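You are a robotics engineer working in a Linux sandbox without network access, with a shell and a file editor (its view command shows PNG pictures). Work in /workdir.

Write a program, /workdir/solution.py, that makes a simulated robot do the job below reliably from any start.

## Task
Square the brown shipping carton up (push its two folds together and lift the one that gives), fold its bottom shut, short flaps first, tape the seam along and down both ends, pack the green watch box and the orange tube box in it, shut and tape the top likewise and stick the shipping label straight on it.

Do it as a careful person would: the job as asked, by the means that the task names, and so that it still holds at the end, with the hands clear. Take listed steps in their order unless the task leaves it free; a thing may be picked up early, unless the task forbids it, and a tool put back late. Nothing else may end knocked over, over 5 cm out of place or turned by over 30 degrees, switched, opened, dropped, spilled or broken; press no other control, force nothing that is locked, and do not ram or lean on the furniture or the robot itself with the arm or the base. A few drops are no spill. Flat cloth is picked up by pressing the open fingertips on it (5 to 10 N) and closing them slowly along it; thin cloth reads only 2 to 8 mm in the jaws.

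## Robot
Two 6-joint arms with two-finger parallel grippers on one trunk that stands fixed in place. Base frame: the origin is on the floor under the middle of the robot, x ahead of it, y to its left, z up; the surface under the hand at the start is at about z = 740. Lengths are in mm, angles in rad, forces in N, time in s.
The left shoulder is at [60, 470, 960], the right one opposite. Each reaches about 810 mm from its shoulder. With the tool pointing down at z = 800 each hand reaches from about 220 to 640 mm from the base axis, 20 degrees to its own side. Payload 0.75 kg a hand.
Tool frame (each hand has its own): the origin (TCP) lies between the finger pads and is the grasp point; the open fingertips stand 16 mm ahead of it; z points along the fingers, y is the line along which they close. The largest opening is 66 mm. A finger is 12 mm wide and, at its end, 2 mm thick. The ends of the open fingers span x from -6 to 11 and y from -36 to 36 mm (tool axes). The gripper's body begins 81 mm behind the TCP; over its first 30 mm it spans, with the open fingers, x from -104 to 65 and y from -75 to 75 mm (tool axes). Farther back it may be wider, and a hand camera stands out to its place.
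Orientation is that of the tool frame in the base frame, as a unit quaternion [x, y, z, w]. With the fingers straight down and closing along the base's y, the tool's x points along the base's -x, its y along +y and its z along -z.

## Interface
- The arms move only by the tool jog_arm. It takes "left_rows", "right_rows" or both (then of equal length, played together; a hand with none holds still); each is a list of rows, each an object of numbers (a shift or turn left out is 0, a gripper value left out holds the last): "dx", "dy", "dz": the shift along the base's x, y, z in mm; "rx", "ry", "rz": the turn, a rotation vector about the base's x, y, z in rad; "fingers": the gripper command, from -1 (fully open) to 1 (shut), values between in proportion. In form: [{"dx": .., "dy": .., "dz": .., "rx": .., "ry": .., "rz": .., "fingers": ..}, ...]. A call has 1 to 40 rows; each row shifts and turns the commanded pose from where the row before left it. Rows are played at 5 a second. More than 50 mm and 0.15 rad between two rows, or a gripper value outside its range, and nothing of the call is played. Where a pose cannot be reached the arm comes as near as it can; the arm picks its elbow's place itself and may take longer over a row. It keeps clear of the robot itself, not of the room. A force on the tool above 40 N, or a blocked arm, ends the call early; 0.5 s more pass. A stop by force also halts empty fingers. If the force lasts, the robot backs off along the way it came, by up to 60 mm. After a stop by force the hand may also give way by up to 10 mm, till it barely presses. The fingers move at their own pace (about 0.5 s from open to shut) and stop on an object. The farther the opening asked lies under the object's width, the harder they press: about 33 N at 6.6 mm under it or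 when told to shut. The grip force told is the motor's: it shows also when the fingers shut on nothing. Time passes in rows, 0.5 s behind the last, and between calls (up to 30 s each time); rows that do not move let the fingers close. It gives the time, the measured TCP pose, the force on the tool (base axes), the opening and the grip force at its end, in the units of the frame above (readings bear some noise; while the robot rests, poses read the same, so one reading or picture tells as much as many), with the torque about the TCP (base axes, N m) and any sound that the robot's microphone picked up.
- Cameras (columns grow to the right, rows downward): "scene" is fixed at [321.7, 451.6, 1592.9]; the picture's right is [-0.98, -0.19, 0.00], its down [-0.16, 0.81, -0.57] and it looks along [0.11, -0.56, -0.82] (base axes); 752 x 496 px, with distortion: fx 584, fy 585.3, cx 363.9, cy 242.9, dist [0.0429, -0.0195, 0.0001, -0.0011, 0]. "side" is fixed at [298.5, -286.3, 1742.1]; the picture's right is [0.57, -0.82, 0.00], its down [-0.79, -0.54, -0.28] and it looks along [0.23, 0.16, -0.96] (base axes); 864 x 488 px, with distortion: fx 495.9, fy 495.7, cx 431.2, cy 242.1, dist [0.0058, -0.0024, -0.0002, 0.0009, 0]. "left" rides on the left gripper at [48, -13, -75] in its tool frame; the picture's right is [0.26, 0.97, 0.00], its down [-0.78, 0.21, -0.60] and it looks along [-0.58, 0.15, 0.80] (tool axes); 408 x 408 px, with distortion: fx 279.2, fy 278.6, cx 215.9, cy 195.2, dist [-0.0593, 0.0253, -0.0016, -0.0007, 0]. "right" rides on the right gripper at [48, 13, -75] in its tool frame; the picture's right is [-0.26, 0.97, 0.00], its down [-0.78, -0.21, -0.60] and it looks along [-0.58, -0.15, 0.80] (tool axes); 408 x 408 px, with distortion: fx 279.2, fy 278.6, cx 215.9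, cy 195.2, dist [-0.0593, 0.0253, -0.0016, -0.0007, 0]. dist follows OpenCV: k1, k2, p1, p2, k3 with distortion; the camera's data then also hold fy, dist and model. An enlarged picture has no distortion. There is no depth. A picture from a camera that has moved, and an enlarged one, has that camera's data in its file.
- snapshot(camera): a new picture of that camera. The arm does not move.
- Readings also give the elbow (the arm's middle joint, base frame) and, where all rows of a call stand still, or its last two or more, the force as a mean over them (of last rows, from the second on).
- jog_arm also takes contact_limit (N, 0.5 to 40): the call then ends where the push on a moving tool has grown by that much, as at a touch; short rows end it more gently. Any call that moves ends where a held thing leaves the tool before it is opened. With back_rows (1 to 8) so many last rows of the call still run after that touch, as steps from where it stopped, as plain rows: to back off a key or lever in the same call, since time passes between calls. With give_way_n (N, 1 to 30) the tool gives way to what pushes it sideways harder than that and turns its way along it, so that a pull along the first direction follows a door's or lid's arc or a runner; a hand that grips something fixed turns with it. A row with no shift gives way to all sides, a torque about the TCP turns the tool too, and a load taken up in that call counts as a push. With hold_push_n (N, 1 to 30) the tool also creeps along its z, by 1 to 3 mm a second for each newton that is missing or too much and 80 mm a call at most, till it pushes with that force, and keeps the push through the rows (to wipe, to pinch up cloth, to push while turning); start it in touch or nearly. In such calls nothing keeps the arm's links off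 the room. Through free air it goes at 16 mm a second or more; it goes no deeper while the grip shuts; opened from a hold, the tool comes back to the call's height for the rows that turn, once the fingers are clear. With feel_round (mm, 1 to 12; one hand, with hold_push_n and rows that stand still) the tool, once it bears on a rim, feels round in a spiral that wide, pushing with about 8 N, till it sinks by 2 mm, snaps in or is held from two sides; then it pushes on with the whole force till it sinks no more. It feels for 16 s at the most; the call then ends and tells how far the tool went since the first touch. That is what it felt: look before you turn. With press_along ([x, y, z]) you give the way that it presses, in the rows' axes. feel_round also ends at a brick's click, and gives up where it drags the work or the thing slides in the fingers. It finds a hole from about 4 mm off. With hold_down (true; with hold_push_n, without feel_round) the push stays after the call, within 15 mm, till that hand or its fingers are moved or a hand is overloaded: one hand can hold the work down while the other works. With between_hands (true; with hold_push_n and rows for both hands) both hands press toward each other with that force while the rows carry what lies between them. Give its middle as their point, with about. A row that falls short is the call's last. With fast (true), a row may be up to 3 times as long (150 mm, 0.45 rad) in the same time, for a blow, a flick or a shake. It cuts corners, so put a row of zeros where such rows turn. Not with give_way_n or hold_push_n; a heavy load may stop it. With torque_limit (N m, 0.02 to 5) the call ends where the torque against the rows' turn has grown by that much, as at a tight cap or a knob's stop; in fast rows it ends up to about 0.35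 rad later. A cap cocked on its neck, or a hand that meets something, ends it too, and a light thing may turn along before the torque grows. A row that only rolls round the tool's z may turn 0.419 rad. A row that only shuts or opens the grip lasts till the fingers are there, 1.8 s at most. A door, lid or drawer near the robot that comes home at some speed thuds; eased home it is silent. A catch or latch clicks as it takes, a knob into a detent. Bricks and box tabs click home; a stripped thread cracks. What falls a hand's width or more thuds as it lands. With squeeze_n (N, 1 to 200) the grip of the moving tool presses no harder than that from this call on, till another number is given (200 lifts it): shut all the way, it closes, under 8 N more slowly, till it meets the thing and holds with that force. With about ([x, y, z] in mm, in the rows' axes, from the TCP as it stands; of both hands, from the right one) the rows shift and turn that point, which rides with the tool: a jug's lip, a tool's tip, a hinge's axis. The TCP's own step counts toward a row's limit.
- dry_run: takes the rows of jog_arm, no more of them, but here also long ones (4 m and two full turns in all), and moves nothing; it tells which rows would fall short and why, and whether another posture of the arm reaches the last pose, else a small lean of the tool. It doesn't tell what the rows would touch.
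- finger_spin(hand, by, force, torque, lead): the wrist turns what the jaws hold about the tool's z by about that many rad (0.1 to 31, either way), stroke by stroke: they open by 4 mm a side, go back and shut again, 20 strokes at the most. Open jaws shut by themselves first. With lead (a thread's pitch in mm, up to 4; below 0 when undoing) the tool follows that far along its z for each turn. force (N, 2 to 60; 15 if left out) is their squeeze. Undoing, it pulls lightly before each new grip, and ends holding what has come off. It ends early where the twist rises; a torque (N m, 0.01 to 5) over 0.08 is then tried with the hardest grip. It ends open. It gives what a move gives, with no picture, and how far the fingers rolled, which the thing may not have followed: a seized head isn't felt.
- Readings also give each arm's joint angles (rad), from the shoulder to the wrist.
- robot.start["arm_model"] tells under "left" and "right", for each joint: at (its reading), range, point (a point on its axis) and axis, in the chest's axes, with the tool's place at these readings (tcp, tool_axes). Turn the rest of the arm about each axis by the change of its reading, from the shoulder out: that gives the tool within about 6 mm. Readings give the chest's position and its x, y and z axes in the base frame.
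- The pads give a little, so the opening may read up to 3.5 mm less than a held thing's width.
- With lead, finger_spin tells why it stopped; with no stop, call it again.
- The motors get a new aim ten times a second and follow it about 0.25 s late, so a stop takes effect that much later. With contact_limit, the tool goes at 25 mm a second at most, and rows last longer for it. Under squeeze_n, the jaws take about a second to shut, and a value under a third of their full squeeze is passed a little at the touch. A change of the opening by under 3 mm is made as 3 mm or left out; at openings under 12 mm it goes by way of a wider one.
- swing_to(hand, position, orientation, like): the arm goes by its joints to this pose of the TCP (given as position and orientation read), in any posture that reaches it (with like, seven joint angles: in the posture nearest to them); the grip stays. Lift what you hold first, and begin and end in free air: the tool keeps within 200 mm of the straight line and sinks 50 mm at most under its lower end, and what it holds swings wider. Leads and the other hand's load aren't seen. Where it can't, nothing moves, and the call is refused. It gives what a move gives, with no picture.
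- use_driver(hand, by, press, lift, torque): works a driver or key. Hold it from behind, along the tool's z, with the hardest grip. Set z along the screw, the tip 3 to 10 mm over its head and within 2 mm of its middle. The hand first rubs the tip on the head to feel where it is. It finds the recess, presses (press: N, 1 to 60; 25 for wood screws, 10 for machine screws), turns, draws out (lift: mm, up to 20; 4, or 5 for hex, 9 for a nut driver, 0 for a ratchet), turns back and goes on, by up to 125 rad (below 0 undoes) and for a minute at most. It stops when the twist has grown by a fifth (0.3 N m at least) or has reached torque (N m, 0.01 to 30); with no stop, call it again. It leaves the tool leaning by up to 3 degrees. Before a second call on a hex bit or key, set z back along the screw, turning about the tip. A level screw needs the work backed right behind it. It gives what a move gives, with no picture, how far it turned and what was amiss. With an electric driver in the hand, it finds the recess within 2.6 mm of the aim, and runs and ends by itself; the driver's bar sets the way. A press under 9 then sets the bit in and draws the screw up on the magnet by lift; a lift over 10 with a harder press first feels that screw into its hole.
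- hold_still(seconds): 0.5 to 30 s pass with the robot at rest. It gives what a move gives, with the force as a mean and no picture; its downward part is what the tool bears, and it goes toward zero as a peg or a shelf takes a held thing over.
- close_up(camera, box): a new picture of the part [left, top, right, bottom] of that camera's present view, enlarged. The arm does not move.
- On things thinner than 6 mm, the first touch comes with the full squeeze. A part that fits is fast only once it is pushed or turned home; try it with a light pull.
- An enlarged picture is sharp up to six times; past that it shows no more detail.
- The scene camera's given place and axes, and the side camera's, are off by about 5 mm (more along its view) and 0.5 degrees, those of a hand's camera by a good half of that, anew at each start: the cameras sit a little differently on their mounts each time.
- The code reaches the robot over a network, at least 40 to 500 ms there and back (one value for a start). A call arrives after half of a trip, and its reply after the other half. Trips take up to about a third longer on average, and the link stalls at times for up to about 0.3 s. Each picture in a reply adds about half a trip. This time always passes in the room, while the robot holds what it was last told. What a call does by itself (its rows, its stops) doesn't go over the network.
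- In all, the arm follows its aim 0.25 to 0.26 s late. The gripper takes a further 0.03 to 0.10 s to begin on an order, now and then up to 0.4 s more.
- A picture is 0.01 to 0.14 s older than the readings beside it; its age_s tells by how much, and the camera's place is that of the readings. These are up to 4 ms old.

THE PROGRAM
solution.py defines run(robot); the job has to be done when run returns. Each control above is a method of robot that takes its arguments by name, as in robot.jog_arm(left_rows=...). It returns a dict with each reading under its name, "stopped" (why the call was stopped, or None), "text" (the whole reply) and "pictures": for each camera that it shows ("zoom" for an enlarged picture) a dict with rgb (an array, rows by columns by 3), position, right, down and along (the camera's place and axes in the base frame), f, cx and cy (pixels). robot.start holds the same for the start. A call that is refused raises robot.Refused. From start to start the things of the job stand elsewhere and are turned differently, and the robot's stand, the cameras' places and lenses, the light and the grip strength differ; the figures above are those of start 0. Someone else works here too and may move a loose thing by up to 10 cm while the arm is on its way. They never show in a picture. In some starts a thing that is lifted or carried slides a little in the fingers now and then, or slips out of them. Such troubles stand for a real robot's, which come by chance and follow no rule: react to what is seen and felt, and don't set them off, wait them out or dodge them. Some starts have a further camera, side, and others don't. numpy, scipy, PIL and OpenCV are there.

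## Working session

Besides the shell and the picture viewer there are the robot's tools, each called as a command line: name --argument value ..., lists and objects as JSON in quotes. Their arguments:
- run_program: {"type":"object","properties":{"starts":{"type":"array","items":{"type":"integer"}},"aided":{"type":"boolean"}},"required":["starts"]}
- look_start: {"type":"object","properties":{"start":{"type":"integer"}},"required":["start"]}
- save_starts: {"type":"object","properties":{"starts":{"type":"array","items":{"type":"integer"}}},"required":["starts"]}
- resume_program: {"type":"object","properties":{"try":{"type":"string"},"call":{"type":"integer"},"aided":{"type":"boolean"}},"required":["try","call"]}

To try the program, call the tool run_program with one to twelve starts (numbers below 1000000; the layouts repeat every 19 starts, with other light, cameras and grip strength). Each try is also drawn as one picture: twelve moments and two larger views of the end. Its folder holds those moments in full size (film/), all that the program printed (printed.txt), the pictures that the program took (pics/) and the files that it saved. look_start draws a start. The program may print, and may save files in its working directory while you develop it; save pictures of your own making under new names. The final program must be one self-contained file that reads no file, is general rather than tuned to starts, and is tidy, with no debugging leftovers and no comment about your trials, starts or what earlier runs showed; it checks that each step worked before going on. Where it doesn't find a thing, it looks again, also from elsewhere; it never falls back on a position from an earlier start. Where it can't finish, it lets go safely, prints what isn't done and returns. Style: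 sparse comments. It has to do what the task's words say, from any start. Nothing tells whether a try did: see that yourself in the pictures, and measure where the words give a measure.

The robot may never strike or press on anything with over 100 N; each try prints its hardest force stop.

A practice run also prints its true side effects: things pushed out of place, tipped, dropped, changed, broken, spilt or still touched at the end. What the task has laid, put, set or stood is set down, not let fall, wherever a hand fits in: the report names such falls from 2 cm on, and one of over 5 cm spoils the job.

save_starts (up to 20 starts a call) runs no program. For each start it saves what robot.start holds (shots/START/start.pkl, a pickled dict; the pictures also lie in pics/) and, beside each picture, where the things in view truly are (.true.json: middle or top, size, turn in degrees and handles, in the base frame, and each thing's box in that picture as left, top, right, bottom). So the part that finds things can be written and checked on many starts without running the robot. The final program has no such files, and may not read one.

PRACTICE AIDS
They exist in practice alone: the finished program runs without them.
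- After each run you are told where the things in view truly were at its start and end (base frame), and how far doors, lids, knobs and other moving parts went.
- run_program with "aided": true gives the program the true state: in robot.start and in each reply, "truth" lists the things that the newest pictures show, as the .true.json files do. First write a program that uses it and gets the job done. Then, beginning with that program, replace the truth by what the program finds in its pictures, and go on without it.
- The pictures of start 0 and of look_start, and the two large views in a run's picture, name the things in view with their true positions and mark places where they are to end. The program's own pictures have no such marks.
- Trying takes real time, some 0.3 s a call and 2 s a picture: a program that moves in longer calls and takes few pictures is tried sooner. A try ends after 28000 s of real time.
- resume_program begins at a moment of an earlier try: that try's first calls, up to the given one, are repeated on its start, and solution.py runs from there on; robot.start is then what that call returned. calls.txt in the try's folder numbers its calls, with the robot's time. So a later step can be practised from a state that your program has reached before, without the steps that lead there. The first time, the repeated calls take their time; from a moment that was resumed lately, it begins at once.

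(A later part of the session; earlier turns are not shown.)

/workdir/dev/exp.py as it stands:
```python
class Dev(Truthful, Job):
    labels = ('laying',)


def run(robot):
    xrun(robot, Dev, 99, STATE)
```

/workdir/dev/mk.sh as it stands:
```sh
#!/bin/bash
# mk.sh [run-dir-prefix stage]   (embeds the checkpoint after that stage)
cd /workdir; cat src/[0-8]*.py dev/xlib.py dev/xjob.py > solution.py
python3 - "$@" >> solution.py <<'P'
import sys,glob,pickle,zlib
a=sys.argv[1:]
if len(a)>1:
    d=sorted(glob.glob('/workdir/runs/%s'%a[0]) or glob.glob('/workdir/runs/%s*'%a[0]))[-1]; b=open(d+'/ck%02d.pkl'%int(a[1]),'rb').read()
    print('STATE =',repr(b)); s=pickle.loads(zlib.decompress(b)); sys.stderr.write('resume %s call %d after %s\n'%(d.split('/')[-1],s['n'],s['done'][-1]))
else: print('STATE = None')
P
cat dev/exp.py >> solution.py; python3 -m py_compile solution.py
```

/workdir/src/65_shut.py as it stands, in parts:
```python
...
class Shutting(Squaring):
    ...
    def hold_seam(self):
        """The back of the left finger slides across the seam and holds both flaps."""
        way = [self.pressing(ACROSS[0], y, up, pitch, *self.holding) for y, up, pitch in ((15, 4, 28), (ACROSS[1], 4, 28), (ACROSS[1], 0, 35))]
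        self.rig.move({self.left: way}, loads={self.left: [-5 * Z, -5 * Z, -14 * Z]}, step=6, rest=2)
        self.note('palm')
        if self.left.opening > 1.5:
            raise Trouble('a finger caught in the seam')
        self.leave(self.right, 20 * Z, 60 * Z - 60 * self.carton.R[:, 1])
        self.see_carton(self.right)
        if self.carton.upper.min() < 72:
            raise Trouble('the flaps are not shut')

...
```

```bash
cd /workdir && cat dev/sim.py dev/simall; sed -n 40,80p dev/off2.py
```

```text
# kinematic stub: runs solution.py's run() without physics
import sys,pickle,json,glob,numpy as np
from scipy.spatial.transform import Rotation
src=open('/workdir/solution.py').read(); G={'__name__':'sol'}
import os; os.makedirs('/tmp/sim%d'%os.getpid()); os.chdir('/tmp/sim%d'%os.getpid()); exec(compile(src,'solution.py','exec'),G)
s=int(sys.argv[1]) if len(sys.argv)>1 else 0
class Robot:
    class Refused(Exception): pass
    def __init__(self):
        self.start=pickle.load(open('/workdir/shots/%d/start.pkl'%s,'rb')); T={}
        for f in glob.glob('/workdir/shots/%d/pics/*.true.json'%s):
            for t in json.load(open(f))['things']: T[t['name']]=t
        self.start['truth']=list(T.values()); self.r=dict(self.start); self.r['stopped']=None; self.r['text']=''
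    def jog_arm(self,**k):
        rig=G['RIG']
        for h,a in rig.arms.items():
            if h+'_rows' in k:
                q=a.goal_q; p,R=a.chain(q)[:2]
                self.r[h+'_position']=p; self.r[h+'_orientation']=Rotation.from_matrix(R).as_quat(); self.r[h+'_joint angles']=np.insert(q,2,0)
                n=len(k[h+'_rows'])
                f=k[h+'_rows'][-1].get('fingers')
                if f is not None and k.get('squeeze_n')==10: self.r[h+'_opening']=54 if self.r[h+'_opening']>60 else 37
                elif f is not None: self.r[h+'_opening']=max(21.8 if h=='right' and p[1]<-380 and p[2]<800 else 2.2,33*(1-f))
        self.r['time_s']+=0.2*n+0.7
        return dict(self.r)
    def swing_to(self,hand,position,orientation,like):
        self.r[hand+'_position']=position; self.r[hand+'_orientation']=orientation; self.r[hand+'_joint angles']=like; return dict(self.r)
    def sync(self,a):
        h=a.name; q=a.goal_q; p,R=a.chain(q)[:2]
        self.r[h+'_position']=p; self.r[h+'_orientation']=Rotation.from_matrix(R).as_quat(); self.r[h+'_joint angles']=np.insert(q,2,0); self.r[h+'_opening']=a.opening
    def snapshot(self,camera): return dict(pictures=self.start['pictures'],text='')
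    def hold_still(self,seconds): return dict(self.r)
    def close_up(self,camera,box): return dict(pictures={'zoom':self.start['pictures'][camera]},text='')
R0=G['Rig'].__init__
def init(self,robot): R0(self,robot); G['RIG']=self
G['Rig'].__init__=init
G['SIM']=True; G['LAYOUT']=pickle.load(open('/workdir/v/layouts.pkl','rb'))[s%19]; G['ARGS']=sys.argv[2:]
try: G['run'](Robot())
except G['Trouble'] as e: pass
finally: os.system('rm -rf /tmp/sim%d'%os.getpid()); print('\n'.join(G['_log']))
#!/bin/bash
# simall "starts" [args]
st=${1:-$(seq 0 18)}; shift
echo $st | tr ' ' '\n' | xargs -P2 -I{} sh -c "OMP_NUM_THREADS=1 python3 /workdir/dev/sim.py {} $* > /tmp/sim_{}.log 2>&1"
class Stub:
    def __init__(self,s): self.start=start(s)
def undump(path):
    d=pickle.load(open(path,'rb')); V=[]
    for v in d['views']:
        cam=Camera.__new__(Camera); cam.__dict__.update(v['cam']); cam.rgb=np.ascontiguousarray(cv2.imdecode(v['png'],1)[...,::-1])
        V.append(View(cam,np.unpackbits(v['free'])[:cam.rgb.shape[0]*cam.rgb.shape[1]].reshape(cam.rgb.shape[:2]),v['grey']))
    d['views']=V; return d
def dots(im,cam,P,col=(0,255,255),r=1):
    for u in cam.project(P): cv2.circle(im,(int(round(u[0]*4)),int(round(u[1]*4))),int(4*r),col,-1,cv2.LINE_AA,2)
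def crop(im,cam,P,pad=15):
    u=cam.project(P); a=np.maximum(0,u.min(0)-pad).astype(int); b=(u.max(0)+pad).astype(int); c=im[a[1]:b[1],a[0]:b[0]]
    return c if c.size else im
def ckjob(run,s,stage):
    import zlib
    d=pickle.loads(zlib.decompress(open(rundir(run,s)+'/ck%02d.pkl'%stage,'rb').read())); job=Job(Stub(s if s<38 else s%19)); rig=job.rig
    def thaw(v):
        if isinstance(v,tuple) and v and isinstance(v[0],str):
            if v[0]=='Carton': return Carton(**v[1])
            if v[0]=='Arm': return rig.arms[v[1]]
            if v[0]=='Camera':
                cam=Camera.__new__(Camera); cam.__dict__.update(v[1]); cam.rgb=np.zeros(v[2],np.uint8); return cam
        return v
    for h,a in rig.arms.items(): a.__dict__.update({k:thaw(v) for k,v in d['arms'][h].items()})
    rig.fixed_err=d['fixed_err']; rig.fixed={n:thaw(c) for n,c in d['fixed'].items()}
    for k,v in d['job'].items(): setattr(job,k,thaw(v))
    return job
```

```bash
cd /workdir && sed -i "s/and p\[2\]<800 else 2.2,/and p[2]<800 else 2.2*(p[2]<840 and p[0]>430),/" dev/sim.py && sed -i 's/self.left.opening > 1.5/self.left.opening > 0.8/' src/65_shut.py && dev/mk.sh && time dev/simall; for i in $(seq 0 18); do echo "$i: $(tail -1 /tmp/sim_$i.log | cut -c1-150)"; done
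```

```text
0: GAVE UP the flap was missed
1: GAVE UP the flap was missed
2: GAVE UP the flap was missed
3: GAVE UP the flap was missed
4: GAVE UP the flat carton could not be brought within reach
5: GAVE UP the flap was missed
6: GAVE UP the flap was missed
7: GAVE UP the flap was missed
8: GAVE UP the flap was missed
9: GAVE UP the flap was missed
10: GAVE UP the flap was missed
11: GAVE UP the flap was missed
12: GAVE UP the flap was missed
13: GAVE UP the flap was missed
14: GAVE UP the flap was missed
15: GAVE UP the flap was missed
16: GAVE UP the flap was missed
17: GAVE UP the flap was missed
18: GAVE UP the flap was missed
real	0m14.648s
user	0m27.094s
sys	0m0.863s
```

```bash
cd /workdir && sed -i "s/2.2\*(p\[2\]<840 and p\[0\]>430)/2.2*(h=='right' or p[2]<840 and p[0]>430)/" dev/sim.py && time dev/simall; for i in $(seq 0 18); do echo "$i: $(tail -1 /tmp/sim_$i.log | cut -c1-150)"; done; cat src/60_square.py
```

```text
0: == end t=857 calls 416 cpu 12
1: == end t=881 calls 424 cpu 15
2: == end t=802 calls 400 cpu 12
3: == end t=880 calls 428 cpu 12
4: GAVE UP the flat carton could not be brought within reach
5: == end t=844 calls 405 cpu 11
6: == end t=846 calls 416 cpu 11
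7: == end t=829 calls 406 cpu 12
8: == end t=906 calls 434 cpu 18
9: == end t=840 calls 418 cpu 13
10: == end t=842 calls 411 cpu 12
11: == end t=831 calls 406 cpu 13
12: == end t=796 calls 399 cpu 10
13: == end t=858 calls 425 cpu 12
14: == end t=890 calls 433 cpu 14
15: == end t=842 calls 411 cpu 11
16: == end t=842 calls 415 cpu 11
17: == end t=881 calls 426 cpu 11
18: == end t=830 calls 399 cpu 11


PINCH_AT, PINCH_DEPTH = 25.0, 40.0


def on_raised_flap(pose, x, r, angle):
    return on_table(pose, np.stack(np.broadcast_arrays(x, -53 - r * math.cos(rad(angle)), 10.5 + r * math.sin(rad(angle))), -1))


class Squaring(Surveying):
    def flat_gap(self, poses):
        things = np.concatenate([s for name, s in self.things.items() if name not in ('flat', 'table')] + [TRUNK])
        flats = np.concatenate([block(on_table(pose, 15 * Z), rot_z(pose[2]), (SPAN, 258, 30)) for pose in poses])
        return min(gaps(flats, things).min(), min(pose[0] for pose in poses) - self.edge - 90)

    def drag(self, goal):
        """Open fingertips carry the flat carton along; rubbing round in small circles lets it turn with them."""
        rig, right, pose = self.rig, self.right, self.poses['flat']
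        turn, right.tip = wrap(goal[2] - pose[2]), TIP

        def path(via, end, turn, ts):
            return np.column_stack([np.interp(ts, (0, 0.25, 0.75, 1), c) for c in zip(pose[:2], via, via, end)] + [pose[2] + turn * ts])

        via = (pose + goal)[:2] / 2
        ts = np.linspace(0.12, 0.88, 4 + int(abs(turn) / 0.25))
        via = via + max(grid((-90, 90), (-90, 90), 0, 15)[:, :2], key=lambda d: min(30, self.flat_gap(path(via + d, goal[:2], turn, ts))) - 0.1 * norm(d))
        end, turn = (goal[:2], 1.1 * turn) if abs(turn) < 1.1 else (via, math.copysign(1, turn))
        loops = math.ceil(abs(turn) / 0.3 - 0.2)
        ts = np.linspace(0, 1, 10 * loops + 11)
        circles = np.array([rot_z(2 * math.pi * (loops + 1) * t)[:, 0] for t in ts]) * np.interp(ts, (0, 0.15, 0.9, 1), (0, 22, 22, 0))[:, None] * (loops > 0)
        poses = path(via, end, turn, ts)

        def rub(x, heading):
            way = [with_point(TIP, on_table(p, vec(x, 0, 12)) + c, fork(rot_z(p[2] + rad(heading))[:, 0], 90)) for p, c in zip(poses, circles)]
            return [(way[0][0] + 70 * Z, way[0][1])] + way

        _, way, q = self.choose(right, rub, [(x, h) for x in (0, 40, -40) for h in (90, 0, 180, 270)], self.around(right, ('flat', 'table')), opening=66, enough=12)
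        self.travel(right, q, OPEN)
        self.still_there('flat')
        rig.move({right: [(way[1][0] + 8 * Z, None)]})
        rig.settle(right)
        rig.move({right: way[1:2]}, loads={right: -10 * Z}, rest=2)
        rig.move({right: way[2:]}, step=16)
        rig.move({right: [(right.pose[0] + 5 * Z, None)]}, loads={right: 0 * Z}, step=2)
        self.leave(right, 80 * Z)
        self.lay('flat', poses[-1])
        self.find('flat', right, 1, 430)

    def raising(self, pose, pick):
        """The ways to hold the flat carton down, to lever its flap up and to pinch that."""
        left, right = self.left, self.right
        ex, ey = rot_z(pose[2])[:, :2].T

        def hold(x, pitch, turn):
            return [with_point(vec(6, 0, 16), on_table(pose, vec(x, -20, z)), fork(rot_z(turn) @ ex, pitch)) for z in (60, 10)]

        def lever(pitch):
            return [with_point(vec(0, -33, 16), on_table(pose, vec(48, y, z)), chisel(ey, pitch)) for y, z in ((-138, 60), (-138, 4.5), (-50, 75))]

        yield pick(right, lever, [(48,), (52,)], self.around(right, ('flat', 'table', 'arm')), opening=66, skip=FINGERS, enough=12)
        yield pick(left, hold, [(x, p, t) for x in (-95, -135) for t in (0.2, 0.4, 0, 0.55) for p in (46, 52)], self.around(left, ('flat', 'arm')), opening=66, skip=FINGERS, enough=12)

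    def bring_flat(self):
        """Slides the flat carton to where both hands can work on it."""
        def room(pose, need):
            least = self.flat_gap([pose]) + 5
            for plan in self.raising(pose, self.best) if least > need else ():
                least = min(least, plan[0])
                if least <= need:
                    break
            return least

        for _ in range(9):
            pose = self.poses['flat']
            if room(pose, 4) > 4:
                return
            places = corners(range(425, 501, 15), range(-320, -100, 15), np.radians([-105, -98, -91, -84]))
            best = 0, None
            for place in sorted(places, key=lambda p: norm(p[:2] - pose[:2]) + 100 * abs(wrap(p[2] - pose[2]))):
                least = 99
                for d in ((0, 0, 0), (-8, 0, 0.05), (8, -8, -0.05), (0, 8, 0.05)):
                    least = min(least, room(place + d, best[0] + 0.5)) if least > best[0] + 0.5 else 0
                best = max(best, (least, place), key=lambda b: b[0] - 0.5 * (b[1] is place))
                if best[0] > 7:
                    break
            self.planned(best)
            if best[1] is None:
                break
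            self.drag(best[1])
        raise Trouble('the flat carton could not be brought within reach')

    def planned(self, what):
        pass

    def raise_flap(self):
        """The left hand holds the flat carton down while the right levers the upper long flap up."""
        rig, left, right, pose = self.rig, self.left, self.right, self.poses['flat']
        ex, ey = rot_z(pose[2])[:, :2].T
        left.tip, right.tip = vec(6, 0, 16), vec(0, -33, 16)

        def W(*P):
            return on_table(pose, vec(*P))

        (_, way, q), (_, held, q_held) = self.raising(pose, self.choose)
        self.travel(right, q, OPEN)
        self.travel(left, q_held, OPEN)
        self.still_there('flat')
        R = way[0][1]
        rig.move({left: [(held[1][0] + 10 * Z, None)], right: [way[1]]})
        rig.settle(left, right)
        rig.move({left: [held[1]], right: [with_point(right.tip, W(48, -137, 4.5), R)]}, loads={left: -22 * Z})
        rig.move({right: [with_point(right.tip, W(48, -123, 4.5), R)]}, step=5)
        for a in (6, 14, 24, 36, 48, 60, 72, 84, 90):
            c, s = math.cos(rad(a)), math.sin(rad(a))
            edge, n = W(48, -53 - FLAP * c, 8.7 + FLAP * s), ey * s + Z * c
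            push = min(9, max(right.more(n) @ n, min(1, a / 22) * 6)) * n
            steady = left.more([X, Y], 10) - (push - right.load) * (0.5, 0.5, 0)
            rig.move({right: [with_point(right.tip, edge + R[:, 2] * (8 + a / 12), R)], left: [(None, None)]}, loads={right: push, left: steady}, step=6)
        rig.move({right: [with_point(right.tip, W(48, y, z), R) for y, z in ((-90, 58), (-130, 75))], left: [(None, None)]},
                 loads={right: 0 * Z, left: -15 * Z}, step=12)
        rig.move({left: [(left.pose[0] + 4 * Z, None), held[0], (held[0][0] + 70 * Z - 70 * ex, None)]}, loads={left: 0 * Z})
        self.park(left)

    def see_raised_flap(self):
        pose, scores = self.find('flat', self.right, 1, 400), {}
        for angle in range(0, 80, 2):
            rim = on_raised_flap(pose, np.array([-27, -27, 177, 177]), np.array([25, FLAP, FLAP, 25]), angle)
            E = lines(zip(rim, rim[1:]))
            scores[angle] = sum(((clear - 0.1) * free).mean() for clear, free in (view.contrast(E[:, :3], E[:, 3:]) for view in self.seen))
        return pose, max(scores, key=scores.get)

    def pinch_flap(self, pose, angle):
        rig, right, self.spring = self.rig, self.right, angle
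        right.tip = np.zeros(3)
        before, at = (on_raised_flap(pose, PINCH_AT, r, angle) for r in (101, PINCH_DEPTH))

        def carry(flip, steeper):
            R = chisel(rot_z(pose[2])[:, 1], max(42, angle) + steeper, flip)
            return [(before, R), (at, R), (at + 130 * Z, R)] + self.righting(flip)

        (self.flip, _), _, q = self.choose(right, carry, [(f, s) for s in (0, 7) for f in (1, -1)], self.around(right, ('flat', 'table', 'arm')), -8,
                                           opening=40, skip=FINGERS, enough=4)
        self.travel(right, q, -0.2)
        self.still_there('flat')
        rig.settle(right)
        rig.go(right, at, step=10)
        rig.go(right, grip=SHUT, rest=4)
        self.note('pinched')
        if right.opening < 1:
            raise Trouble('the flap was missed')
        right.take(solids())

    def standing(self):
        x, y, yaw = self.place
        return Carton(vec(x, y, TABLE + FLAP + HEIGHT), rot_z(yaw), 0, (0, 0, 0, -self.spring))

    def righting(self, flip):
        """The hand's poses from holding the carton aloft, its walls hanging, to holding it upright over its place."""
        self.flip = flip
        p0, p1 = vec(370, -110, 1050), self.pinch_pose(self.standing(), self.spring)[0] * (1, 1, 0) + 1050 * Z
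        return [(p0 + t * (p1 - p0) + math.sin(math.pi * t) * vec(-35, -35, 35), rot_z(t * (self.place[2] - math.pi / 2)) @ rot_y(t * rad(168 - 2 * self.spring)) @ chisel(X, self.spring, flip))
                for t in np.linspace(0, 1, 6)]

    def pinched(self, pose, angle, skew):
        """The carton as it hangs from its right long flap, bent outward by angle."""
        model = Carton(np.zeros(3), np.eye(3), skew, (0, 0, 0, -angle))
        p, R = self.pinch_pose(model, angle)
        turn = pose[1] @ R.T
        return model.but(p=pose[0] - turn @ p, R=turn)

    def pinch_pose(self, carton, angle):
        P, normal = carton.on_flap(RIGHT, -angle, PINCH_DEPTH, SHORT / 2 - PINCH_AT, CARD / 2)
        return P, frame(carton.on_flap(RIGHT, -angle, 0, 0, 0)[0] - carton.on_flap(RIGHT, -angle, 1, 0, 0)[0], self.flip * normal)

    def open_walls(self):
        """The carton hangs from its flap; the left hand pushes the short wall round and past square."""
        rig, left, right = self.rig, self.left, self.right
        self.things.pop('flat', None)
        self.poses.pop('flat', None)
        aloft = self.righting(self.flip)[0]
        rig.move({right: [(right.goal[0] + 130 * Z, None), aloft]}, step=20)
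        rig.settle(right)
        hanging = self.pinched(right.pose, self.spring - 14, 0)
        ex, ey, ez = hanging.R.T
        fold = hanging.at(LONG / 2, -SHORT / 2, -14)
        self.carton = self.pinched(right.pose, self.spring - 14, 60)
        left.tip = TIP
        bend = 152

        def at(angle, off=0.0, turn=0.0, flip=1):
            c, s = math.cos(rad(angle)), math.sin(rad(angle))
            normal = s * ex - c * ey
            return with_point(TIP, fold + 105 * (c * ex + s * ey) + (7 + off) * normal, fork(rot_z(turn) @ -Y, 58 - 0.44 * angle, flip)), normal

        def push(turn, flip):
            return [at(20, 50, turn, flip)[0]] + [at(a, 0, turn, flip)[0] for a in (20, 55, 90, bend)]

        option, _, q = self.choose(left, push, [(t, f) for f in (1, -1) for t in (0, 0.25, -0.2)], self.around(left, ('carton',)), opening=0)
        self.travel(left, q, SHUT)
        angles = np.linspace(20, bend, 10)
        rig.move({left: [at(a, 0, *option)[0] for a in angles]}, loads={left: [-at(a)[1] * (0.5 + a / 55) for a in angles]}, step=12, rest=2)
        self.note('bent')
        rig.move({left: [at(a, 0, *option)[0] for a in (130, 110, 90)] + [at(85, 50, *option)[0]]}, loads={left: 0 * Z}, step=15)
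        self.note('released')
        self.carton = self.pinched(right.pose, self.spring - 14, 0)
        self.park(left)

    def stand_up(self):
        rig, right = self.rig, self.right
        self.carton, standing = None, self.standing()
        p, R = self.pinch_pose(standing, self.spring + 12)
        rig.move({right: self.righting(self.flip)[1:]}, turn=0.12)
        rig.settle(right)
        self.note('upright')
        rig.move({right: [(p + 45 * Z, R)]})
        rig.move({right: [(p + 15 * Z, R), self.pinch_pose(standing, self.spring)]}, loads={right: [0 * Z, -5 * Z]}, step=8, turn=0.05, rest=2)
        self.note('down')
        right.let_go()
        rig.move({right: [(right.pose[0], None)]}, loads={right: 0 * Z}, rest=1)
        rig.go(right, grip=-0.2, rest=3)
        rig.shift(right, -75 * right.goal[1][:, 2], step=20)
        self.carton = standing.but(R=rot_z(standing.yaw + 0.08), skew=8)

    def shift_carton(self, place):
        """Takes the standing carton by its right long flap and slides it to place."""
        rig, right, box = self.rig, self.right, self.carton
        right.tip = np.zeros(3)
        goal = box.moved(place)

        def slide(x, flip):
            def pose(carton, r):
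                P, normal = carton.on_flap(RIGHT, box.upper[RIGHT], r, x, CARD / 2)
                return P, frame(carton.on_flap(RIGHT, box.upper[RIGHT], r - 1, x, CARD / 2)[0] - P, flip * normal)
            return [pose(box, 108), pose(box, 48), pose(goal, 48), pose(goal, 108)]

        _, way, q = self.choose(right, slide, [(x, f) for x in (0, -30, 30) for f in (1, -1)], self.around(right, ('carton',)), opening=40)
        self.travel(right, q, -0.2)
        self.carton_still_there()
        rig.move({right: way[1:2]}, step=15)
        rig.go(right, grip=SHUT, rest=4)
        rig.move({right: [(way[2][0] + 2 * Z, way[2][1])]}, step=10, turn=0.07)
        rig.settle(right, within=2)
        rig.go(right, grip=-0.2, rest=3)
        rig.move({right: way[3:]}, step=20)
        self.carton = goal

    def clasp(self, way_for, across):
        """Both hands press their open fingertips on the long walls, lift the carton, carry it along their ways and set it down."""
        rig, left, right = self.rig, self.left, self.right
        ways = {}
        for arm in (left, right):
            arm.tip = TIP
            _, ways[arm], q = self.choose(arm, way_for, [(arm.side,)], self.around(arm, ('carton', 'bulk', 'arm')), opening=66)
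            self.travel(arm, q, OPEN)
        if self.carton:
            self.carton_still_there()
        rig.settle(left, right)

        def part(i, j, squeeze, **options):
            rig.move({arm: way[i:j] for arm, way in ways.items()}, loads={left: -squeeze * across, right: squeeze * across}, **options)

        part(1, 2, 0, step=8)
        part(1, 2, 10, rest=3)
        self.note('squeezed')
        part(2, -2, 10, step=12)
        self.note('over')
        part(-2, -1, 10, step=5, rest=2)
        self.note('down')
        part(-2, -1, 0, rest=3)
        part(-1, None, 0, step=10)

    def carry_carton(self, place):
        box, goal = self.carton, self.carton.moved(place)

        def carry(side):
            return [with_point(TIP, at.at(0, side * (SHORT / 2 + CARD + off), up - 22), fork(-side * at.R[:, 1], 12))
                    for at, up, off in ((box, 0, 32), (box, 0, 1), (box, 8, 1), (goal, 8, 1), (goal, 0, 1), (goal, 0, 32))]

        self.clasp(carry, box.R[:, 1])
        self.carton = goal
        self.park(self.left)

    def bring_carton(self, place, within=8):
        for _ in range(2):
            shut = self.carton.upper[RIGHT] > 30
            if norm((self.carton.pose - place) * (1, 1, 70)) < within + 15 * shut:
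                break
            (self.carry_carton if shut else self.shift_carton)(place)
            self.see_carton(self.right)
            within *= 2

    def choose_place(self):
        """Where the carton is to stand: in reach of both hands and clear of the other things."""
        things, x = np.concatenate([s for name, s in self.things.items() if name not in ('table', 'flat')]), max(self.edge + 114, 370)
        y = max(range(-95, -186, -5), key=lambda y: min(35, gaps(block(vec(x, y, TABLE + 50), np.eye(3), (217, 157, 90)), things)[0]))
        self.place = vec(x, y, 0)

    def square(self):
        if self.carton is None:
            self.choose_place()
            pose, angle = self.see_raised_flap()
            for _ in range(2):
                if angle < 33:
                    self.bring_flat()
                    self.raise_flap()
                    pose, angle = self.see_raised_flap()
            if angle < 27:
                raise Trouble('the flap did not come up')
            self.pinch_flap(pose, angle)
            self.open_walls()
            self.stand_up()
        self.see_carton(self.right)
real	1m55.507s
user	3m42.303s
sys	0m1.230s
```

run_program --starts '[39,41,43,46,48,50,52,55,40,44,49,54]' --aided true

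```text
start 39: the program ran to its end; ended at 1334 s after 715 calls; force stops 0; side effects: none; picture: runs/061_start39/film.png
truly, at the start (base frame, mm): brown shipping carton middle [387.0, -117.0, 742.0], turned -115.0 degrees; green watch box middle [409.0, 146.0, 770.0], turned 73.0 degrees; brown shipping carton inside top [344.0, -98.0, 818.0], turned -115.0 degrees; orange tube box middle [402.0, 275.0, 768.0], turned 111.0 degrees; shipping label middle [526.0, 94.0, 815.0], turned -68.0 degrees; brown shipping carton left bottom flap middle [320.0, -53.0, 748.0], turned to 0.0 degrees (shut 90.0, open 0.0); brown shipping carton front bottom flap middle [304.0, -79.0, 742.0], turned to 0.0 degrees (shut 90.0, open 0.0); order board middle [319.0, 205.0, 744.0], turned -93.0 degrees; brown shipping carton back bottom flap middle [241.0, -215.0, 751.0], turned to 0.0 degrees (shut 90.0, open 0.0); brown shipping carton left wall middle [400.0, -90.0, 748.0], turned to 2.0 degrees (shut 90.0, open 0.0); brown shipping carton right bottom flap middle [232.0, -244.0, 744.0], turned to -0.0 degrees (shut 90.0, open 0.0); brown shipping carton back wall middle [324.0, -253.0, 751.0], turned to 178.0 degrees (shut 90.0, open 0.0); brown shipping carton right wall middle [312.0, -281.0, 744.0], turned to 2.0 degrees (shut 90.0, open 0.0); brown shipping carton left top flap middle [479.0, -127.0, 748.0], turned to 0.0 degrees (shut 90.0, open 0.0); brown shipping carton front top flap middle [470.0, -156.0, 742.0], turned to 0.0 degrees (shut 90.0, open 0.0); label feeder middle [550.0, 104.0, 777.0], turned -68.0 degrees
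truly, at the end (base frame, mm): brown shipping carton middle [365.0, -21.0, 795.0], turned 1.0 degrees; green watch box middle [369.0, -112.0, 766.0], turned 89.0 degrees; brown shipping carton inside top [367.0, -97.0, 748.0], turned 1.0 degrees; orange tube box middle [370.0, -110.0, 806.0], turned 91.0 degrees; shipping label middle [366.0, -58.0, 850.0], turned -88.0 degrees; brown shipping carton back top flap middle [371.0, -136.0, 848.0], turned to 90.2 degrees (shut 90.0, open 0.0); brown shipping carton left top flap middle [300.0, -98.0, 844.0], turned to 89.9 degrees (shut 90.0, open 0.0); brown shipping carton back wall middle [372.0, -174.0, 795.0], turned to 91.6 degrees (shut 90.0, open 0.0); brown shipping carton front top flap middle [366.0, -59.0, 848.0], turned to 90.2 degrees (shut 90.0, open 0.0); order board middle [319.0, 205.0, 744.0], turned -93.0 degrees; brown shipping carton left wall middle [262.0, -99.0, 795.0], turned to 88.4 degrees (shut 90.0, open 0.0); brown shipping carton right top flap middle [437.0, -97.0, 844.0], turned to 89.9 degrees (shut 90.0, open 0.0); brown shipping carton back bottom flap middle [371.0, -136.0, 742.0], turned to 90.0 degrees (shut 90.0, open 0.0); brown shipping carton left bottom flap middle [300.0, -98.0, 745.0], turned to 89.7 degrees (shut 90.0, open 0.0); red tape gun middle [385.0, -521.0, 769.0], turned 4.0 degrees; brown shipping carton right wall middle [475.0, -96.0, 795.0], turned to 88.4 degrees (shut 90.0, open 0.0)
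truly, parts that move: brown shipping carton left bottom flap turns from 90 (shut) to 0 (open) degrees: 0 at the start, 0 to 167.2 on the way, 89.7 at the end; brown shipping carton front bottom flap turns from 90 (shut) to 0 (open) degrees: 0 at the start, -4.1 to 90 on the way, 90 at the end; brown shipping carton back bottom flap turns from 90 (shut) to 0 (open) degrees: 0 at the start, -89.1 to 90.4 on the way, 90 at the end; brown shipping carton left wall turns from 90 (shut) to 0 (open) degrees: 2 at the start, 2 to 135 on the way, 88.4 at the end; brown shipping carton right bottom flap turns from 90 (shut) to 0 (open) degrees: -0 at the start, -0 to 167.3 on the way, 89.7 at the end; brown shipping carton back wall turns from 90 (shut) to 0 (open) degrees: 178 at the start, 45 to 178 on the way, 91.6 at the end; brown shipping carton right wall turns from 90 (shut) to 0 (open) degrees: 2 at the start, 2 to 135 on the way, 88.4 at the end; brown shipping carton left top flap turns from 90 (shut) to 0 (open) degrees: 0 at the start, 0 to 166.3 on the way, 89.9 at the end

start 41: the program ran to its end; ended at 1525 s after 999 calls; force stops 0; side effects: none; picture: runs/061_start41/film.png
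truly, at the start (base frame, mm): brown shipping carton middle [448.0, -181.0, 742.0], turned -62.0 degrees; green watch box middle [355.0, 156.0, 770.0], turned 29.0 degrees; brown shipping carton inside top [406.0, -203.0, 818.0], turned -62.0 degrees; orange tube box middle [484.0, 79.0, 768.0], turned -121.0 degrees; shipping label middle [621.0, 72.0, 815.0], turned -90.0 degrees; brown shipping carton left bottom flap middle [357.0, -195.0, 748.0], turned to 0.0 degrees (shut 90.0, open 0.0); brown shipping carton front bottom flap middle [367.0, -223.0, 742.0], turned to 0.0 degrees (shut 90.0, open 0.0); brown shipping carton left wall middle [434.0, -154.0, 748.0], turned to 2.0 degrees (shut 90.0, open 0.0); brown shipping carton back bottom flap middle [437.0, -356.0, 751.0], turned to 0.0 degrees (shut 90.0, open 0.0); brown shipping carton left top flap middle [511.0, -113.0, 748.0], turned to 0.0 degrees (shut 90.0, open 0.0); brown shipping carton back wall middle [518.0, -313.0, 751.0], turned to 178.0 degrees (shut 90.0, open 0.0); brown shipping carton right bottom flap middle [455.0, -381.0, 744.0], turned to -0.0 degrees (shut 90.0, open 0.0); brown shipping carton front top flap middle [529.0, -138.0, 742.0], turned to 0.0 degrees (shut 90.0, open 0.0); brown shipping carton right wall middle [532.0, -340.0, 744.0], turned to 2.0 degrees (shut 90.0, open 0.0); order board middle [425.0, 120.0, 744.0], turned -106.0 degrees; brown shipping carton back top flap middle [599.0, -271.0, 751.0], turned to 0.0 degrees (shut 90.0, open 0.0)
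truly, at the end (base frame, mm): brown shipping carton middle [402.0, -2.0, 795.0], turned -1.0 degrees; green watch box middle [402.0, -95.0, 764.0], turned 89.0 degrees; brown shipping carton inside top [401.0, -79.0, 748.0], turned -1.0 degrees; orange tube box middle [405.0, -86.0, 804.0], turned 89.0 degrees; shipping label middle [400.0, -42.0, 851.0], turned -90.0 degrees; brown shipping carton back top flap middle [401.0, -118.0, 848.0], turned to 90.2 degrees (shut 90.0, open 0.0); brown shipping carton left top flap middle [332.0, -78.0, 844.0], turned to 90.0 degrees (shut 90.0, open 0.0); brown shipping carton back wall middle [400.0, -156.0, 795.0], turned to 90.2 degrees (shut 90.0, open 0.0); brown shipping carton left wall middle [294.0, -78.0, 795.0], turned to 89.8 degrees (shut 90.0, open 0.0); brown shipping carton front top flap middle [401.0, -40.0, 848.0], turned to 90.3 degrees (shut 90.0, open 0.0); brown shipping carton right top flap middle [470.0, -80.0, 844.0], turned to 90.0 degrees (shut 90.0, open 0.0); order board middle [425.0, 120.0, 744.0], turned -106.0 degrees; brown shipping carton left bottom flap middle [332.0, -78.0, 745.0], turned to 89.7 degrees (shut 90.0, open 0.0); brown shipping carton back bottom flap middle [401.0, -118.0, 742.0], turned to 90.0 degrees (shut 90.0, open 0.0)
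truly, parts that move: brown shipping carton left bottom flap turns from 90 (shut) to 0 (open) degrees: 0 at the start, 0 to 165.5 on the way, 89.7 at the end; brown shipping carton front bottom flap turns from 90 (shut) to 0 (open) degrees: 0 at the start, -3 to 90.1 on the way, 90 at the end; brown shipping carton left wall turns from 90 (shut) to 0 (open) degrees: 2 at the start, 2 to 135 on the way, 89.8 at the end; brown shipping carton back bottom flap turns from 90 (shut) to 0 (open) degrees: 0 at the start, -76.2 to 90.4 on the way, 90 at the end; brown shipping carton left top flap turns from 90 (shut) to 0 (open) degrees: 0 at the start, 0 to 164.7 on the way, 90 at the end; brown shipping carton back wall turns from 90 (shut) to 0 (open) degrees: 178 at the start, 45 to 178 on the way, 90.2 at the end; brown shipping carton right bottom flap turns from 90 (shut) to 0 (open) degrees: -0 at the start, -0.1 to 166.2 on the way, 89.7 at the end; brown shipping carton front top flap turns from 90 (shut) to 0 (open) degrees: 0 at the start, -65.5 to 90.3 on the way, 90.3 at the end

start 43: the program ran to its end; ended at 1568 s after 844 calls; force stops 0; side effects: none; picture: runs/061_start43/film.png
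truly, at the start (base frame, mm): brown shipping carton middle [378.0, -127.0, 742.0], turned -83.0 degrees; green watch box middle [333.0, 130.0, 768.0], turned -163.0 degrees; brown shipping carton inside top [331.0, -133.0, 818.0], turned -83.0 degrees; orange tube box middle [468.0, 262.0, 768.0], turned -81.0 degrees; shipping label middle [575.0, 116.0, 815.0], turned -83.0 degrees; brown shipping carton left wall middle [374.0, -97.0, 748.0], turned to 2.0 degrees (shut 90.0, open 0.0); brown shipping carton left bottom flap middle [287.0, -108.0, 748.0], turned to 0.0 degrees (shut 90.0, open 0.0); order board middle [396.0, 208.0, 744.0], turned -105.0 degrees; brown shipping carton front bottom flap middle [287.0, -138.0, 742.0], turned to 0.0 degrees (shut 90.0, open 0.0); brown shipping carton left top flap middle [461.0, -87.0, 748.0], turned to 0.0 degrees (shut 90.0, open 0.0); brown shipping carton front top flap middle [468.0, -117.0, 742.0], turned to 0.0 degrees (shut 90.0, open 0.0); brown shipping carton back wall middle [395.0, -276.0, 751.0], turned to 178.0 degrees (shut 90.0, open 0.0); brown shipping carton back bottom flap middle [304.0, -287.0, 751.0], turned to 0.0 degrees (shut 90.0, open 0.0); brown shipping carton back top flap middle [486.0, -266.0, 751.0], turned to 0.0 degrees (shut 90.0, open 0.0); label feeder middle [601.0, 119.0, 777.0], turned -83.0 degrees
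truly, at the end (base frame, mm): brown shipping carton middle [371.0, -19.0, 795.0], turned 3.0 degrees; green watch box middle [374.0, -112.0, 764.0], turned -88.0 degrees; brown shipping carton inside top [375.0, -95.0, 748.0], turned 3.0 degrees; orange tube box middle [374.0, -106.0, 804.0], turned 95.0 degrees; shipping label middle [371.0, -58.0, 850.0], turned -87.0 degrees; brown shipping carton back top flap middle [378.0, -134.0, 848.0], turned to 90.2 degrees (shut 90.0, open 0.0); red tape gun middle [424.0, -493.0, 769.0], turned 14.0 degrees; brown shipping carton back wall middle [380.0, -172.0, 795.0], turned to 90.4 degrees (shut 90.0, open 0.0); brown shipping carton left top flap middle [307.0, -99.0, 844.0], turned to 90.0 degrees (shut 90.0, open 0.0); order board middle [396.0, 207.0, 744.0], turned -105.0 degrees; brown shipping carton right top flap middle [444.0, -92.0, 844.0], turned to 90.0 degrees (shut 90.0, open 0.0); brown shipping carton left wall middle [269.0, -101.0, 795.0], turned to 89.6 degrees (shut 90.0, open 0.0); brown shipping carton front top flap middle [373.0, -57.0, 848.0], turned to 90.3 degrees (shut 90.0, open 0.0); brown shipping carton back bottom flap middle [378.0, -134.0, 742.0], turned to 90.0 degrees (shut 90.0, open 0.0); brown shipping carton left bottom flap middle [307.0, -99.0, 745.0], turned to 89.7 degrees (shut 90.0, open 0.0); brown shipping carton right wall middle [482.0, -90.0, 795.0], turned to 89.6 degrees (shut 90.0, open 0.0)
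truly, parts that move: brown shipping carton left wall turns from 90 (shut) to 0 (open) degrees: 2 at the start, 2 to 135 on the way, 89.6 at the end; brown shipping carton left bottom flap turns from 90 (shut) to 0 (open) degrees: 0 at the start, -0.1 to 165.4 on the way, 89.7 at the end; brown shipping carton front bottom flap turns from 90 (shut) to 0 (open) degrees: 0 at the start, -4 to 90.5 on the way, 90 at the end; brown shipping carton left top flap turns from 90 (shut) to 0 (open) degrees: 0 at the start, 0 to 164.9 on the way, 90 at the end; brown shipping carton front top flap turns from 90 (shut) to 0 (open) degrees: 0 at the start, -69 to 90.5 on the way, 90.3 at the end; brown shipping carton back wall turns from 90 (shut) to 0 (open) degrees: 178 at the start, 45 to 178 on the way, 90.4 at the end; brown shipping carton back bottom flap turns from 90 (shut) to 0 (open) degrees: 0 at the start, -90.9 to 90.6 on the way, 90 at the end; brown shipping carton back top flap turns from 90 (shut) to 0 (open) degrees: 0 at the start, -74.4 to 90.5 on the way, 90.2 at the end

start 46: the program ran to its end; ended at 1272 s after 817 calls; force stops 0; side effects: none; picture: runs/061_start46/film.png
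truly, at the start (base frame, mm): brown shipping carton middle [408.0, -348.0, 742.0], turned 68.0 degrees; green watch box middle [324.0, 153.0, 770.0], turned -9.0 degrees; brown shipping carton inside top [452.0, -366.0, 818.0], turned 68.0 degrees; orange tube box middle [456.0, 17.0, 768.0], turned -176.0 degrees; shipping label middle [566.0, 10.0, 815.0], turned -83.0 degrees; brown shipping carton left top flap middle [316.0, -344.0, 748.0], turned to 0.0 degrees (shut 90.0, open 0.0); brown shipping carton front top flap middle [323.0, -315.0, 742.0], turned to 0.0 degrees (shut 90.0, open 0.0); brown shipping carton left wall middle [397.0, -376.0, 748.0], turned to 2.0 degrees (shut 90.0, open 0.0); brown shipping carton left bottom flap middle [478.0, -408.0, 748.0], turned to 0.0 degrees (shut 90.0, open 0.0); brown shipping carton back top flap middle [378.0, -175.0, 751.0], turned to 0.0 degrees (shut 90.0, open 0.0); brown shipping carton front bottom flap middle [493.0, -382.0, 742.0], turned to 0.0 degrees (shut 90.0, open 0.0); brown shipping carton back wall middle [463.0, -209.0, 751.0], turned to 178.0 degrees (shut 90.0, open 0.0); order board middle [377.0, 75.0, 744.0], turned -92.0 degrees; brown shipping carton back bottom flap middle [548.0, -242.0, 751.0], turned to 0.0 degrees (shut 90.0, open 0.0); red tape gun middle [460.0, -629.0, 769.0], turned 3.0 degrees; label feeder middle [591.0, 13.0, 777.0], turned -83.0 degrees
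truly, at the end (base frame, mm): brown shipping carton middle [368.0, -59.0, 795.0], turned 0.0 degrees; green watch box middle [365.0, -158.0, 768.0], turned 105.0 degrees; orange tube box middle [365.0, -145.0, 808.0], turned 90.0 degrees; shipping label middle [367.0, -100.0, 850.0], turned -90.0 degrees; red tape gun middle [459.0, -625.0, 769.0], turned 4.0 degrees
truly, parts that move: brown shipping carton left top flap turns from 90 (shut) to 0 (open) degrees: 0 at the start, 0 to 166.9 on the way, 90 at the end; brown shipping carton front top flap turns from 90 (shut) to 0 (open) degrees: 0 at the start, -67.2 to 90.3 on the way, 90.3 at the end; brown shipping carton left wall turns from 90 (shut) to 0 (open) degrees: 2 at the start, 2 to 135 on the way, 89 at the end; brown shipping carton left bottom flap turns from 90 (shut) to 0 (open) degrees: 0 at the start, 0 to 167.6 on the way, 89.7 at the end; brown shipping carton back top flap turns from 90 (shut) to 0 (open) degrees: 0 at the start, -75 to 90.3 on the way, 90.2 at the end; brown shipping carton front bottom flap turns from 90 (shut) to 0 (open) degrees: 0 at the start, -3.8 to 90.5 on the way, 90 at the end; brown shipping carton back wall turns from 90 (shut) to 0 (open) degrees: 178 at the start, 45 to 178 on the way, 91 at the end; brown shipping carton back bottom flap turns from 90 (shut) to 0 (open) degrees: 0 at the start, -71 to 90.6 on the way, 90 at the end

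start 48: the program ran to its end; ended at 39 s after 19 calls; force stops 0; side effects: none; picture: runs/061_start48/film.png
truly, at the start (base frame, mm): brown shipping carton middle [384.0, -96.0, 742.0], turned -85.0 degrees; green watch box middle [329.0, 306.0, 770.0], turned -102.0 degrees; brown shipping carton inside top [338.0, -100.0, 818.0], turned -85.0 degrees; orange tube box middle [430.0, 216.0, 768.0], turned -2.0 degrees; shipping label middle [558.0, 194.0, 815.0], turned -77.0 degrees; brown shipping carton left bottom flap middle [295.0, -74.0, 748.0], turned to 0.0 degrees (shut 90.0, open 0.0); brown shipping carton front bottom flap middle [293.0, -104.0, 742.0], turned to 0.0 degrees (shut 90.0, open 0.0); brown shipping carton left wall middle [382.0, -66.0, 748.0], turned to 2.0 degrees (shut 90.0, open 0.0); order board middle [374.0, 269.0, 744.0], turned -81.0 degrees; brown shipping carton back bottom flap middle [306.0, -254.0, 751.0], turned to 0.0 degrees (shut 90.0, open 0.0); brown shipping carton left top flap middle [469.0, -59.0, 748.0], turned to 0.0 degrees (shut 90.0, open 0.0); brown shipping carton back wall middle [397.0, -246.0, 751.0], turned to 178.0 degrees (shut 90.0, open 0.0); brown shipping carton front top flap middle [475.0, -89.0, 742.0], turned to 0.0 degrees (shut 90.0, open 0.0); brown shipping carton right bottom flap middle [313.0, -283.0, 744.0], turned to -0.0 degrees (shut 90.0, open 0.0); brown shipping carton right wall middle [400.0, -276.0, 744.0], turned to 2.0 degrees (shut 90.0, open 0.0); label feeder middle [583.0, 200.0, 777.0], turned -77.0 degrees
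truly, at the end (base frame, mm): brown shipping carton middle [384.0, -96.0, 742.0], turned -85.0 degrees; green watch box middle [329.0, 306.0, 770.0], turned -102.0 degrees; brown shipping carton inside top [338.0, -100.0, 818.0], turned -85.0 degrees; orange tube box middle [430.0, 216.0, 768.0], turned -2.0 degrees; shipping label middle [558.0, 194.0, 815.0], turned -77.0 degrees; label feeder middle [583.0, 200.0, 777.0], turned -77.0 degrees; brown shipping carton back bottom flap middle [306.0, -254.0, 751.0], turned to 0.0 degrees (shut 90.0, open 0.0); brown shipping carton right bottom flap middle [313.0, -283.0, 744.0], turned to -0.0 degrees (shut 90.0, open 0.0); brown shipping carton back wall middle [397.0, -246.0, 751.0], turned to 178.0 degrees (shut 90.0, open 0.0); brown shipping carton right wall middle [400.0, -276.0, 744.0], turned to 2.0 degrees (shut 90.0, open 0.0); order board middle [374.0, 269.0, 744.0], turned -81.0 degrees; green shorts middle [664.0, 464.0, 773.0], its own corners (two of the hem, then the upper outer ends) [[654.0, 418.0, 741.0], [784.0, 427.0, 741.0], [783.0, 532.0, 746.0], [634.0, 557.0, 742.0]], the middle of its top edge [740.0, 484.0, 741.0], 18% lying open; brown shipping carton front bottom flap middle [293.0, -104.0, 742.0], turned to 0.0 degrees (shut 90.0, open 0.0); red tape gun middle [434.0, -417.0, 769.0], turned 3.0 degrees; brown shipping carton left bottom flap middle [295.0, -74.0, 748.0], turned to 0.0 degrees (shut 90.0, open 0.0); brown shipping carton back top flap middle [488.0, -238.0, 751.0], turned to 0.0 degrees (shut 90.0, open 0.0)
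truly, parts that move: brown shipping carton left bottom flap turns from 90 (shut) to 0 (open) degrees: 0 at the start, 0 to 0 on the way, 0 at the end; brown shipping carton front bottom flap turns from 90 (shut) to 0 (open) degrees: 0 at the start, 0 to 0 on the way, 0 at the end; brown shipping carton left wall turns from 90 (shut) to 0 (open) degrees: 2 at the start, 2 to 2 on the way, 2 at the end; brown shipping carton back bottom flap turns from 90 (shut) to 0 (open) degrees: 0 at the start, 0 to 0 on the way, 0 at the end; brown shipping carton left top flap turns from 90 (shut) to 0 (open) degrees: 0 at the start, 0 to 0 on the way, 0 at the end; brown shipping carton back wall turns from 90 (shut) to 0 (open) degrees: 178 at the start, 178 to 178 on the way, 178 at the end; brown shipping carton front top flap turns from 90 (shut) to 0 (open) degrees: 0 at the start, 0 to 0 on the way, 0 at the end; brown shipping carton right bottom flap turns from 90 (shut) to 0 (open) degrees: -0 at the start, -0 to -0 on the way, -0 at the end

start 50: the program ran to its end; ended at 1778 s after 1117 calls; force stops 0; side effects: none; picture: runs/061_start50/film.png
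truly, at the start (base frame, mm): brown shipping carton middle [495.0, -155.0, 742.0], turned -93.0 degrees; green watch box middle [389.0, 143.0, 770.0], turned -154.0 degrees; brown shipping carton inside top [448.0, -153.0, 818.0], turned -93.0 degrees; orange tube box middle [503.0, 274.0, 768.0], turned 94.0 degrees; shipping label middle [628.0, 120.0, 815.0], turned -103.0 degrees; brown shipping carton left bottom flap middle [409.0, -121.0, 748.0], turned to 0.0 degrees (shut 90.0, open 0.0); order board middle [433.0, 194.0, 744.0], turned -75.0 degrees; brown shipping carton front bottom flap middle [404.0, -151.0, 742.0], turned to 0.0 degrees (shut 90.0, open 0.0); brown shipping carton back bottom flap middle [397.0, -301.0, 751.0], turned to 0.0 degrees (shut 90.0, open 0.0); brown shipping carton left wall middle [496.0, -125.0, 748.0], turned to 2.0 degrees (shut 90.0, open 0.0); brown shipping carton right bottom flap middle [400.0, -331.0, 744.0], turned to -0.0 degrees (shut 90.0, open 0.0); brown shipping carton back wall middle [488.0, -305.0, 751.0], turned to 178.0 degrees (shut 90.0, open 0.0); brown shipping carton right wall middle [487.0, -335.0, 744.0], turned to 2.0 degrees (shut 90.0, open 0.0); brown shipping carton left top flap middle [584.0, -129.0, 748.0], turned to 0.0 degrees (shut 90.0, open 0.0); brown shipping carton front top flap middle [586.0, -159.0, 742.0], turned to 0.0 degrees (shut 90.0, open 0.0); label feeder middle [653.0, 114.0, 777.0], turned -103.0 degrees
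truly, at the end (base frame, mm): brown shipping carton middle [393.0, -71.0, 795.0], turned 15.0 degrees; green watch box middle [422.0, -164.0, 764.0], turned 106.0 degrees; brown shipping carton inside top [414.0, -145.0, 748.0], turned 15.0 degrees; orange tube box middle [418.0, -151.0, 804.0], turned 105.0 degrees; shipping label middle [628.0, 120.0, 815.0], turned -103.0 degrees; brown shipping carton left top flap middle [349.0, -163.0, 843.0], turned to 91.4 degrees (shut 90.0, open 0.0); brown shipping carton back top flap middle [426.0, -182.0, 848.0], turned to 90.3 degrees (shut 90.0, open 0.0); brown shipping carton front top flap middle [404.0, -108.0, 848.0], turned to 90.4 degrees (shut 90.0, open 0.0); brown shipping carton left wall middle [312.0, -174.0, 795.0], turned to 89.0 degrees (shut 90.0, open 0.0); brown shipping carton right top flap middle [481.0, -127.0, 844.0], turned to 90.9 degrees (shut 90.0, open 0.0); brown shipping carton back wall middle [437.0, -219.0, 795.0], turned to 91.0 degrees (shut 90.0, open 0.0); brown shipping carton left bottom flap middle [349.0, -163.0, 745.0], turned to 89.7 degrees (shut 90.0, open 0.0); brown shipping carton back bottom flap middle [426.0, -182.0, 742.0], turned to 90.0 degrees (shut 90.0, open 0.0); brown shipping carton front bottom flap middle [404.0, -108.0, 742.0], turned to 90.0 degrees (shut 90.0, open 0.0); brown shipping carton right wall middle [518.0, -117.0, 795.0], turned to 89.0 degrees (shut 90.0, open 0.0); order board middle [433.0, 194.0, 744.0], turned -75.0 degrees
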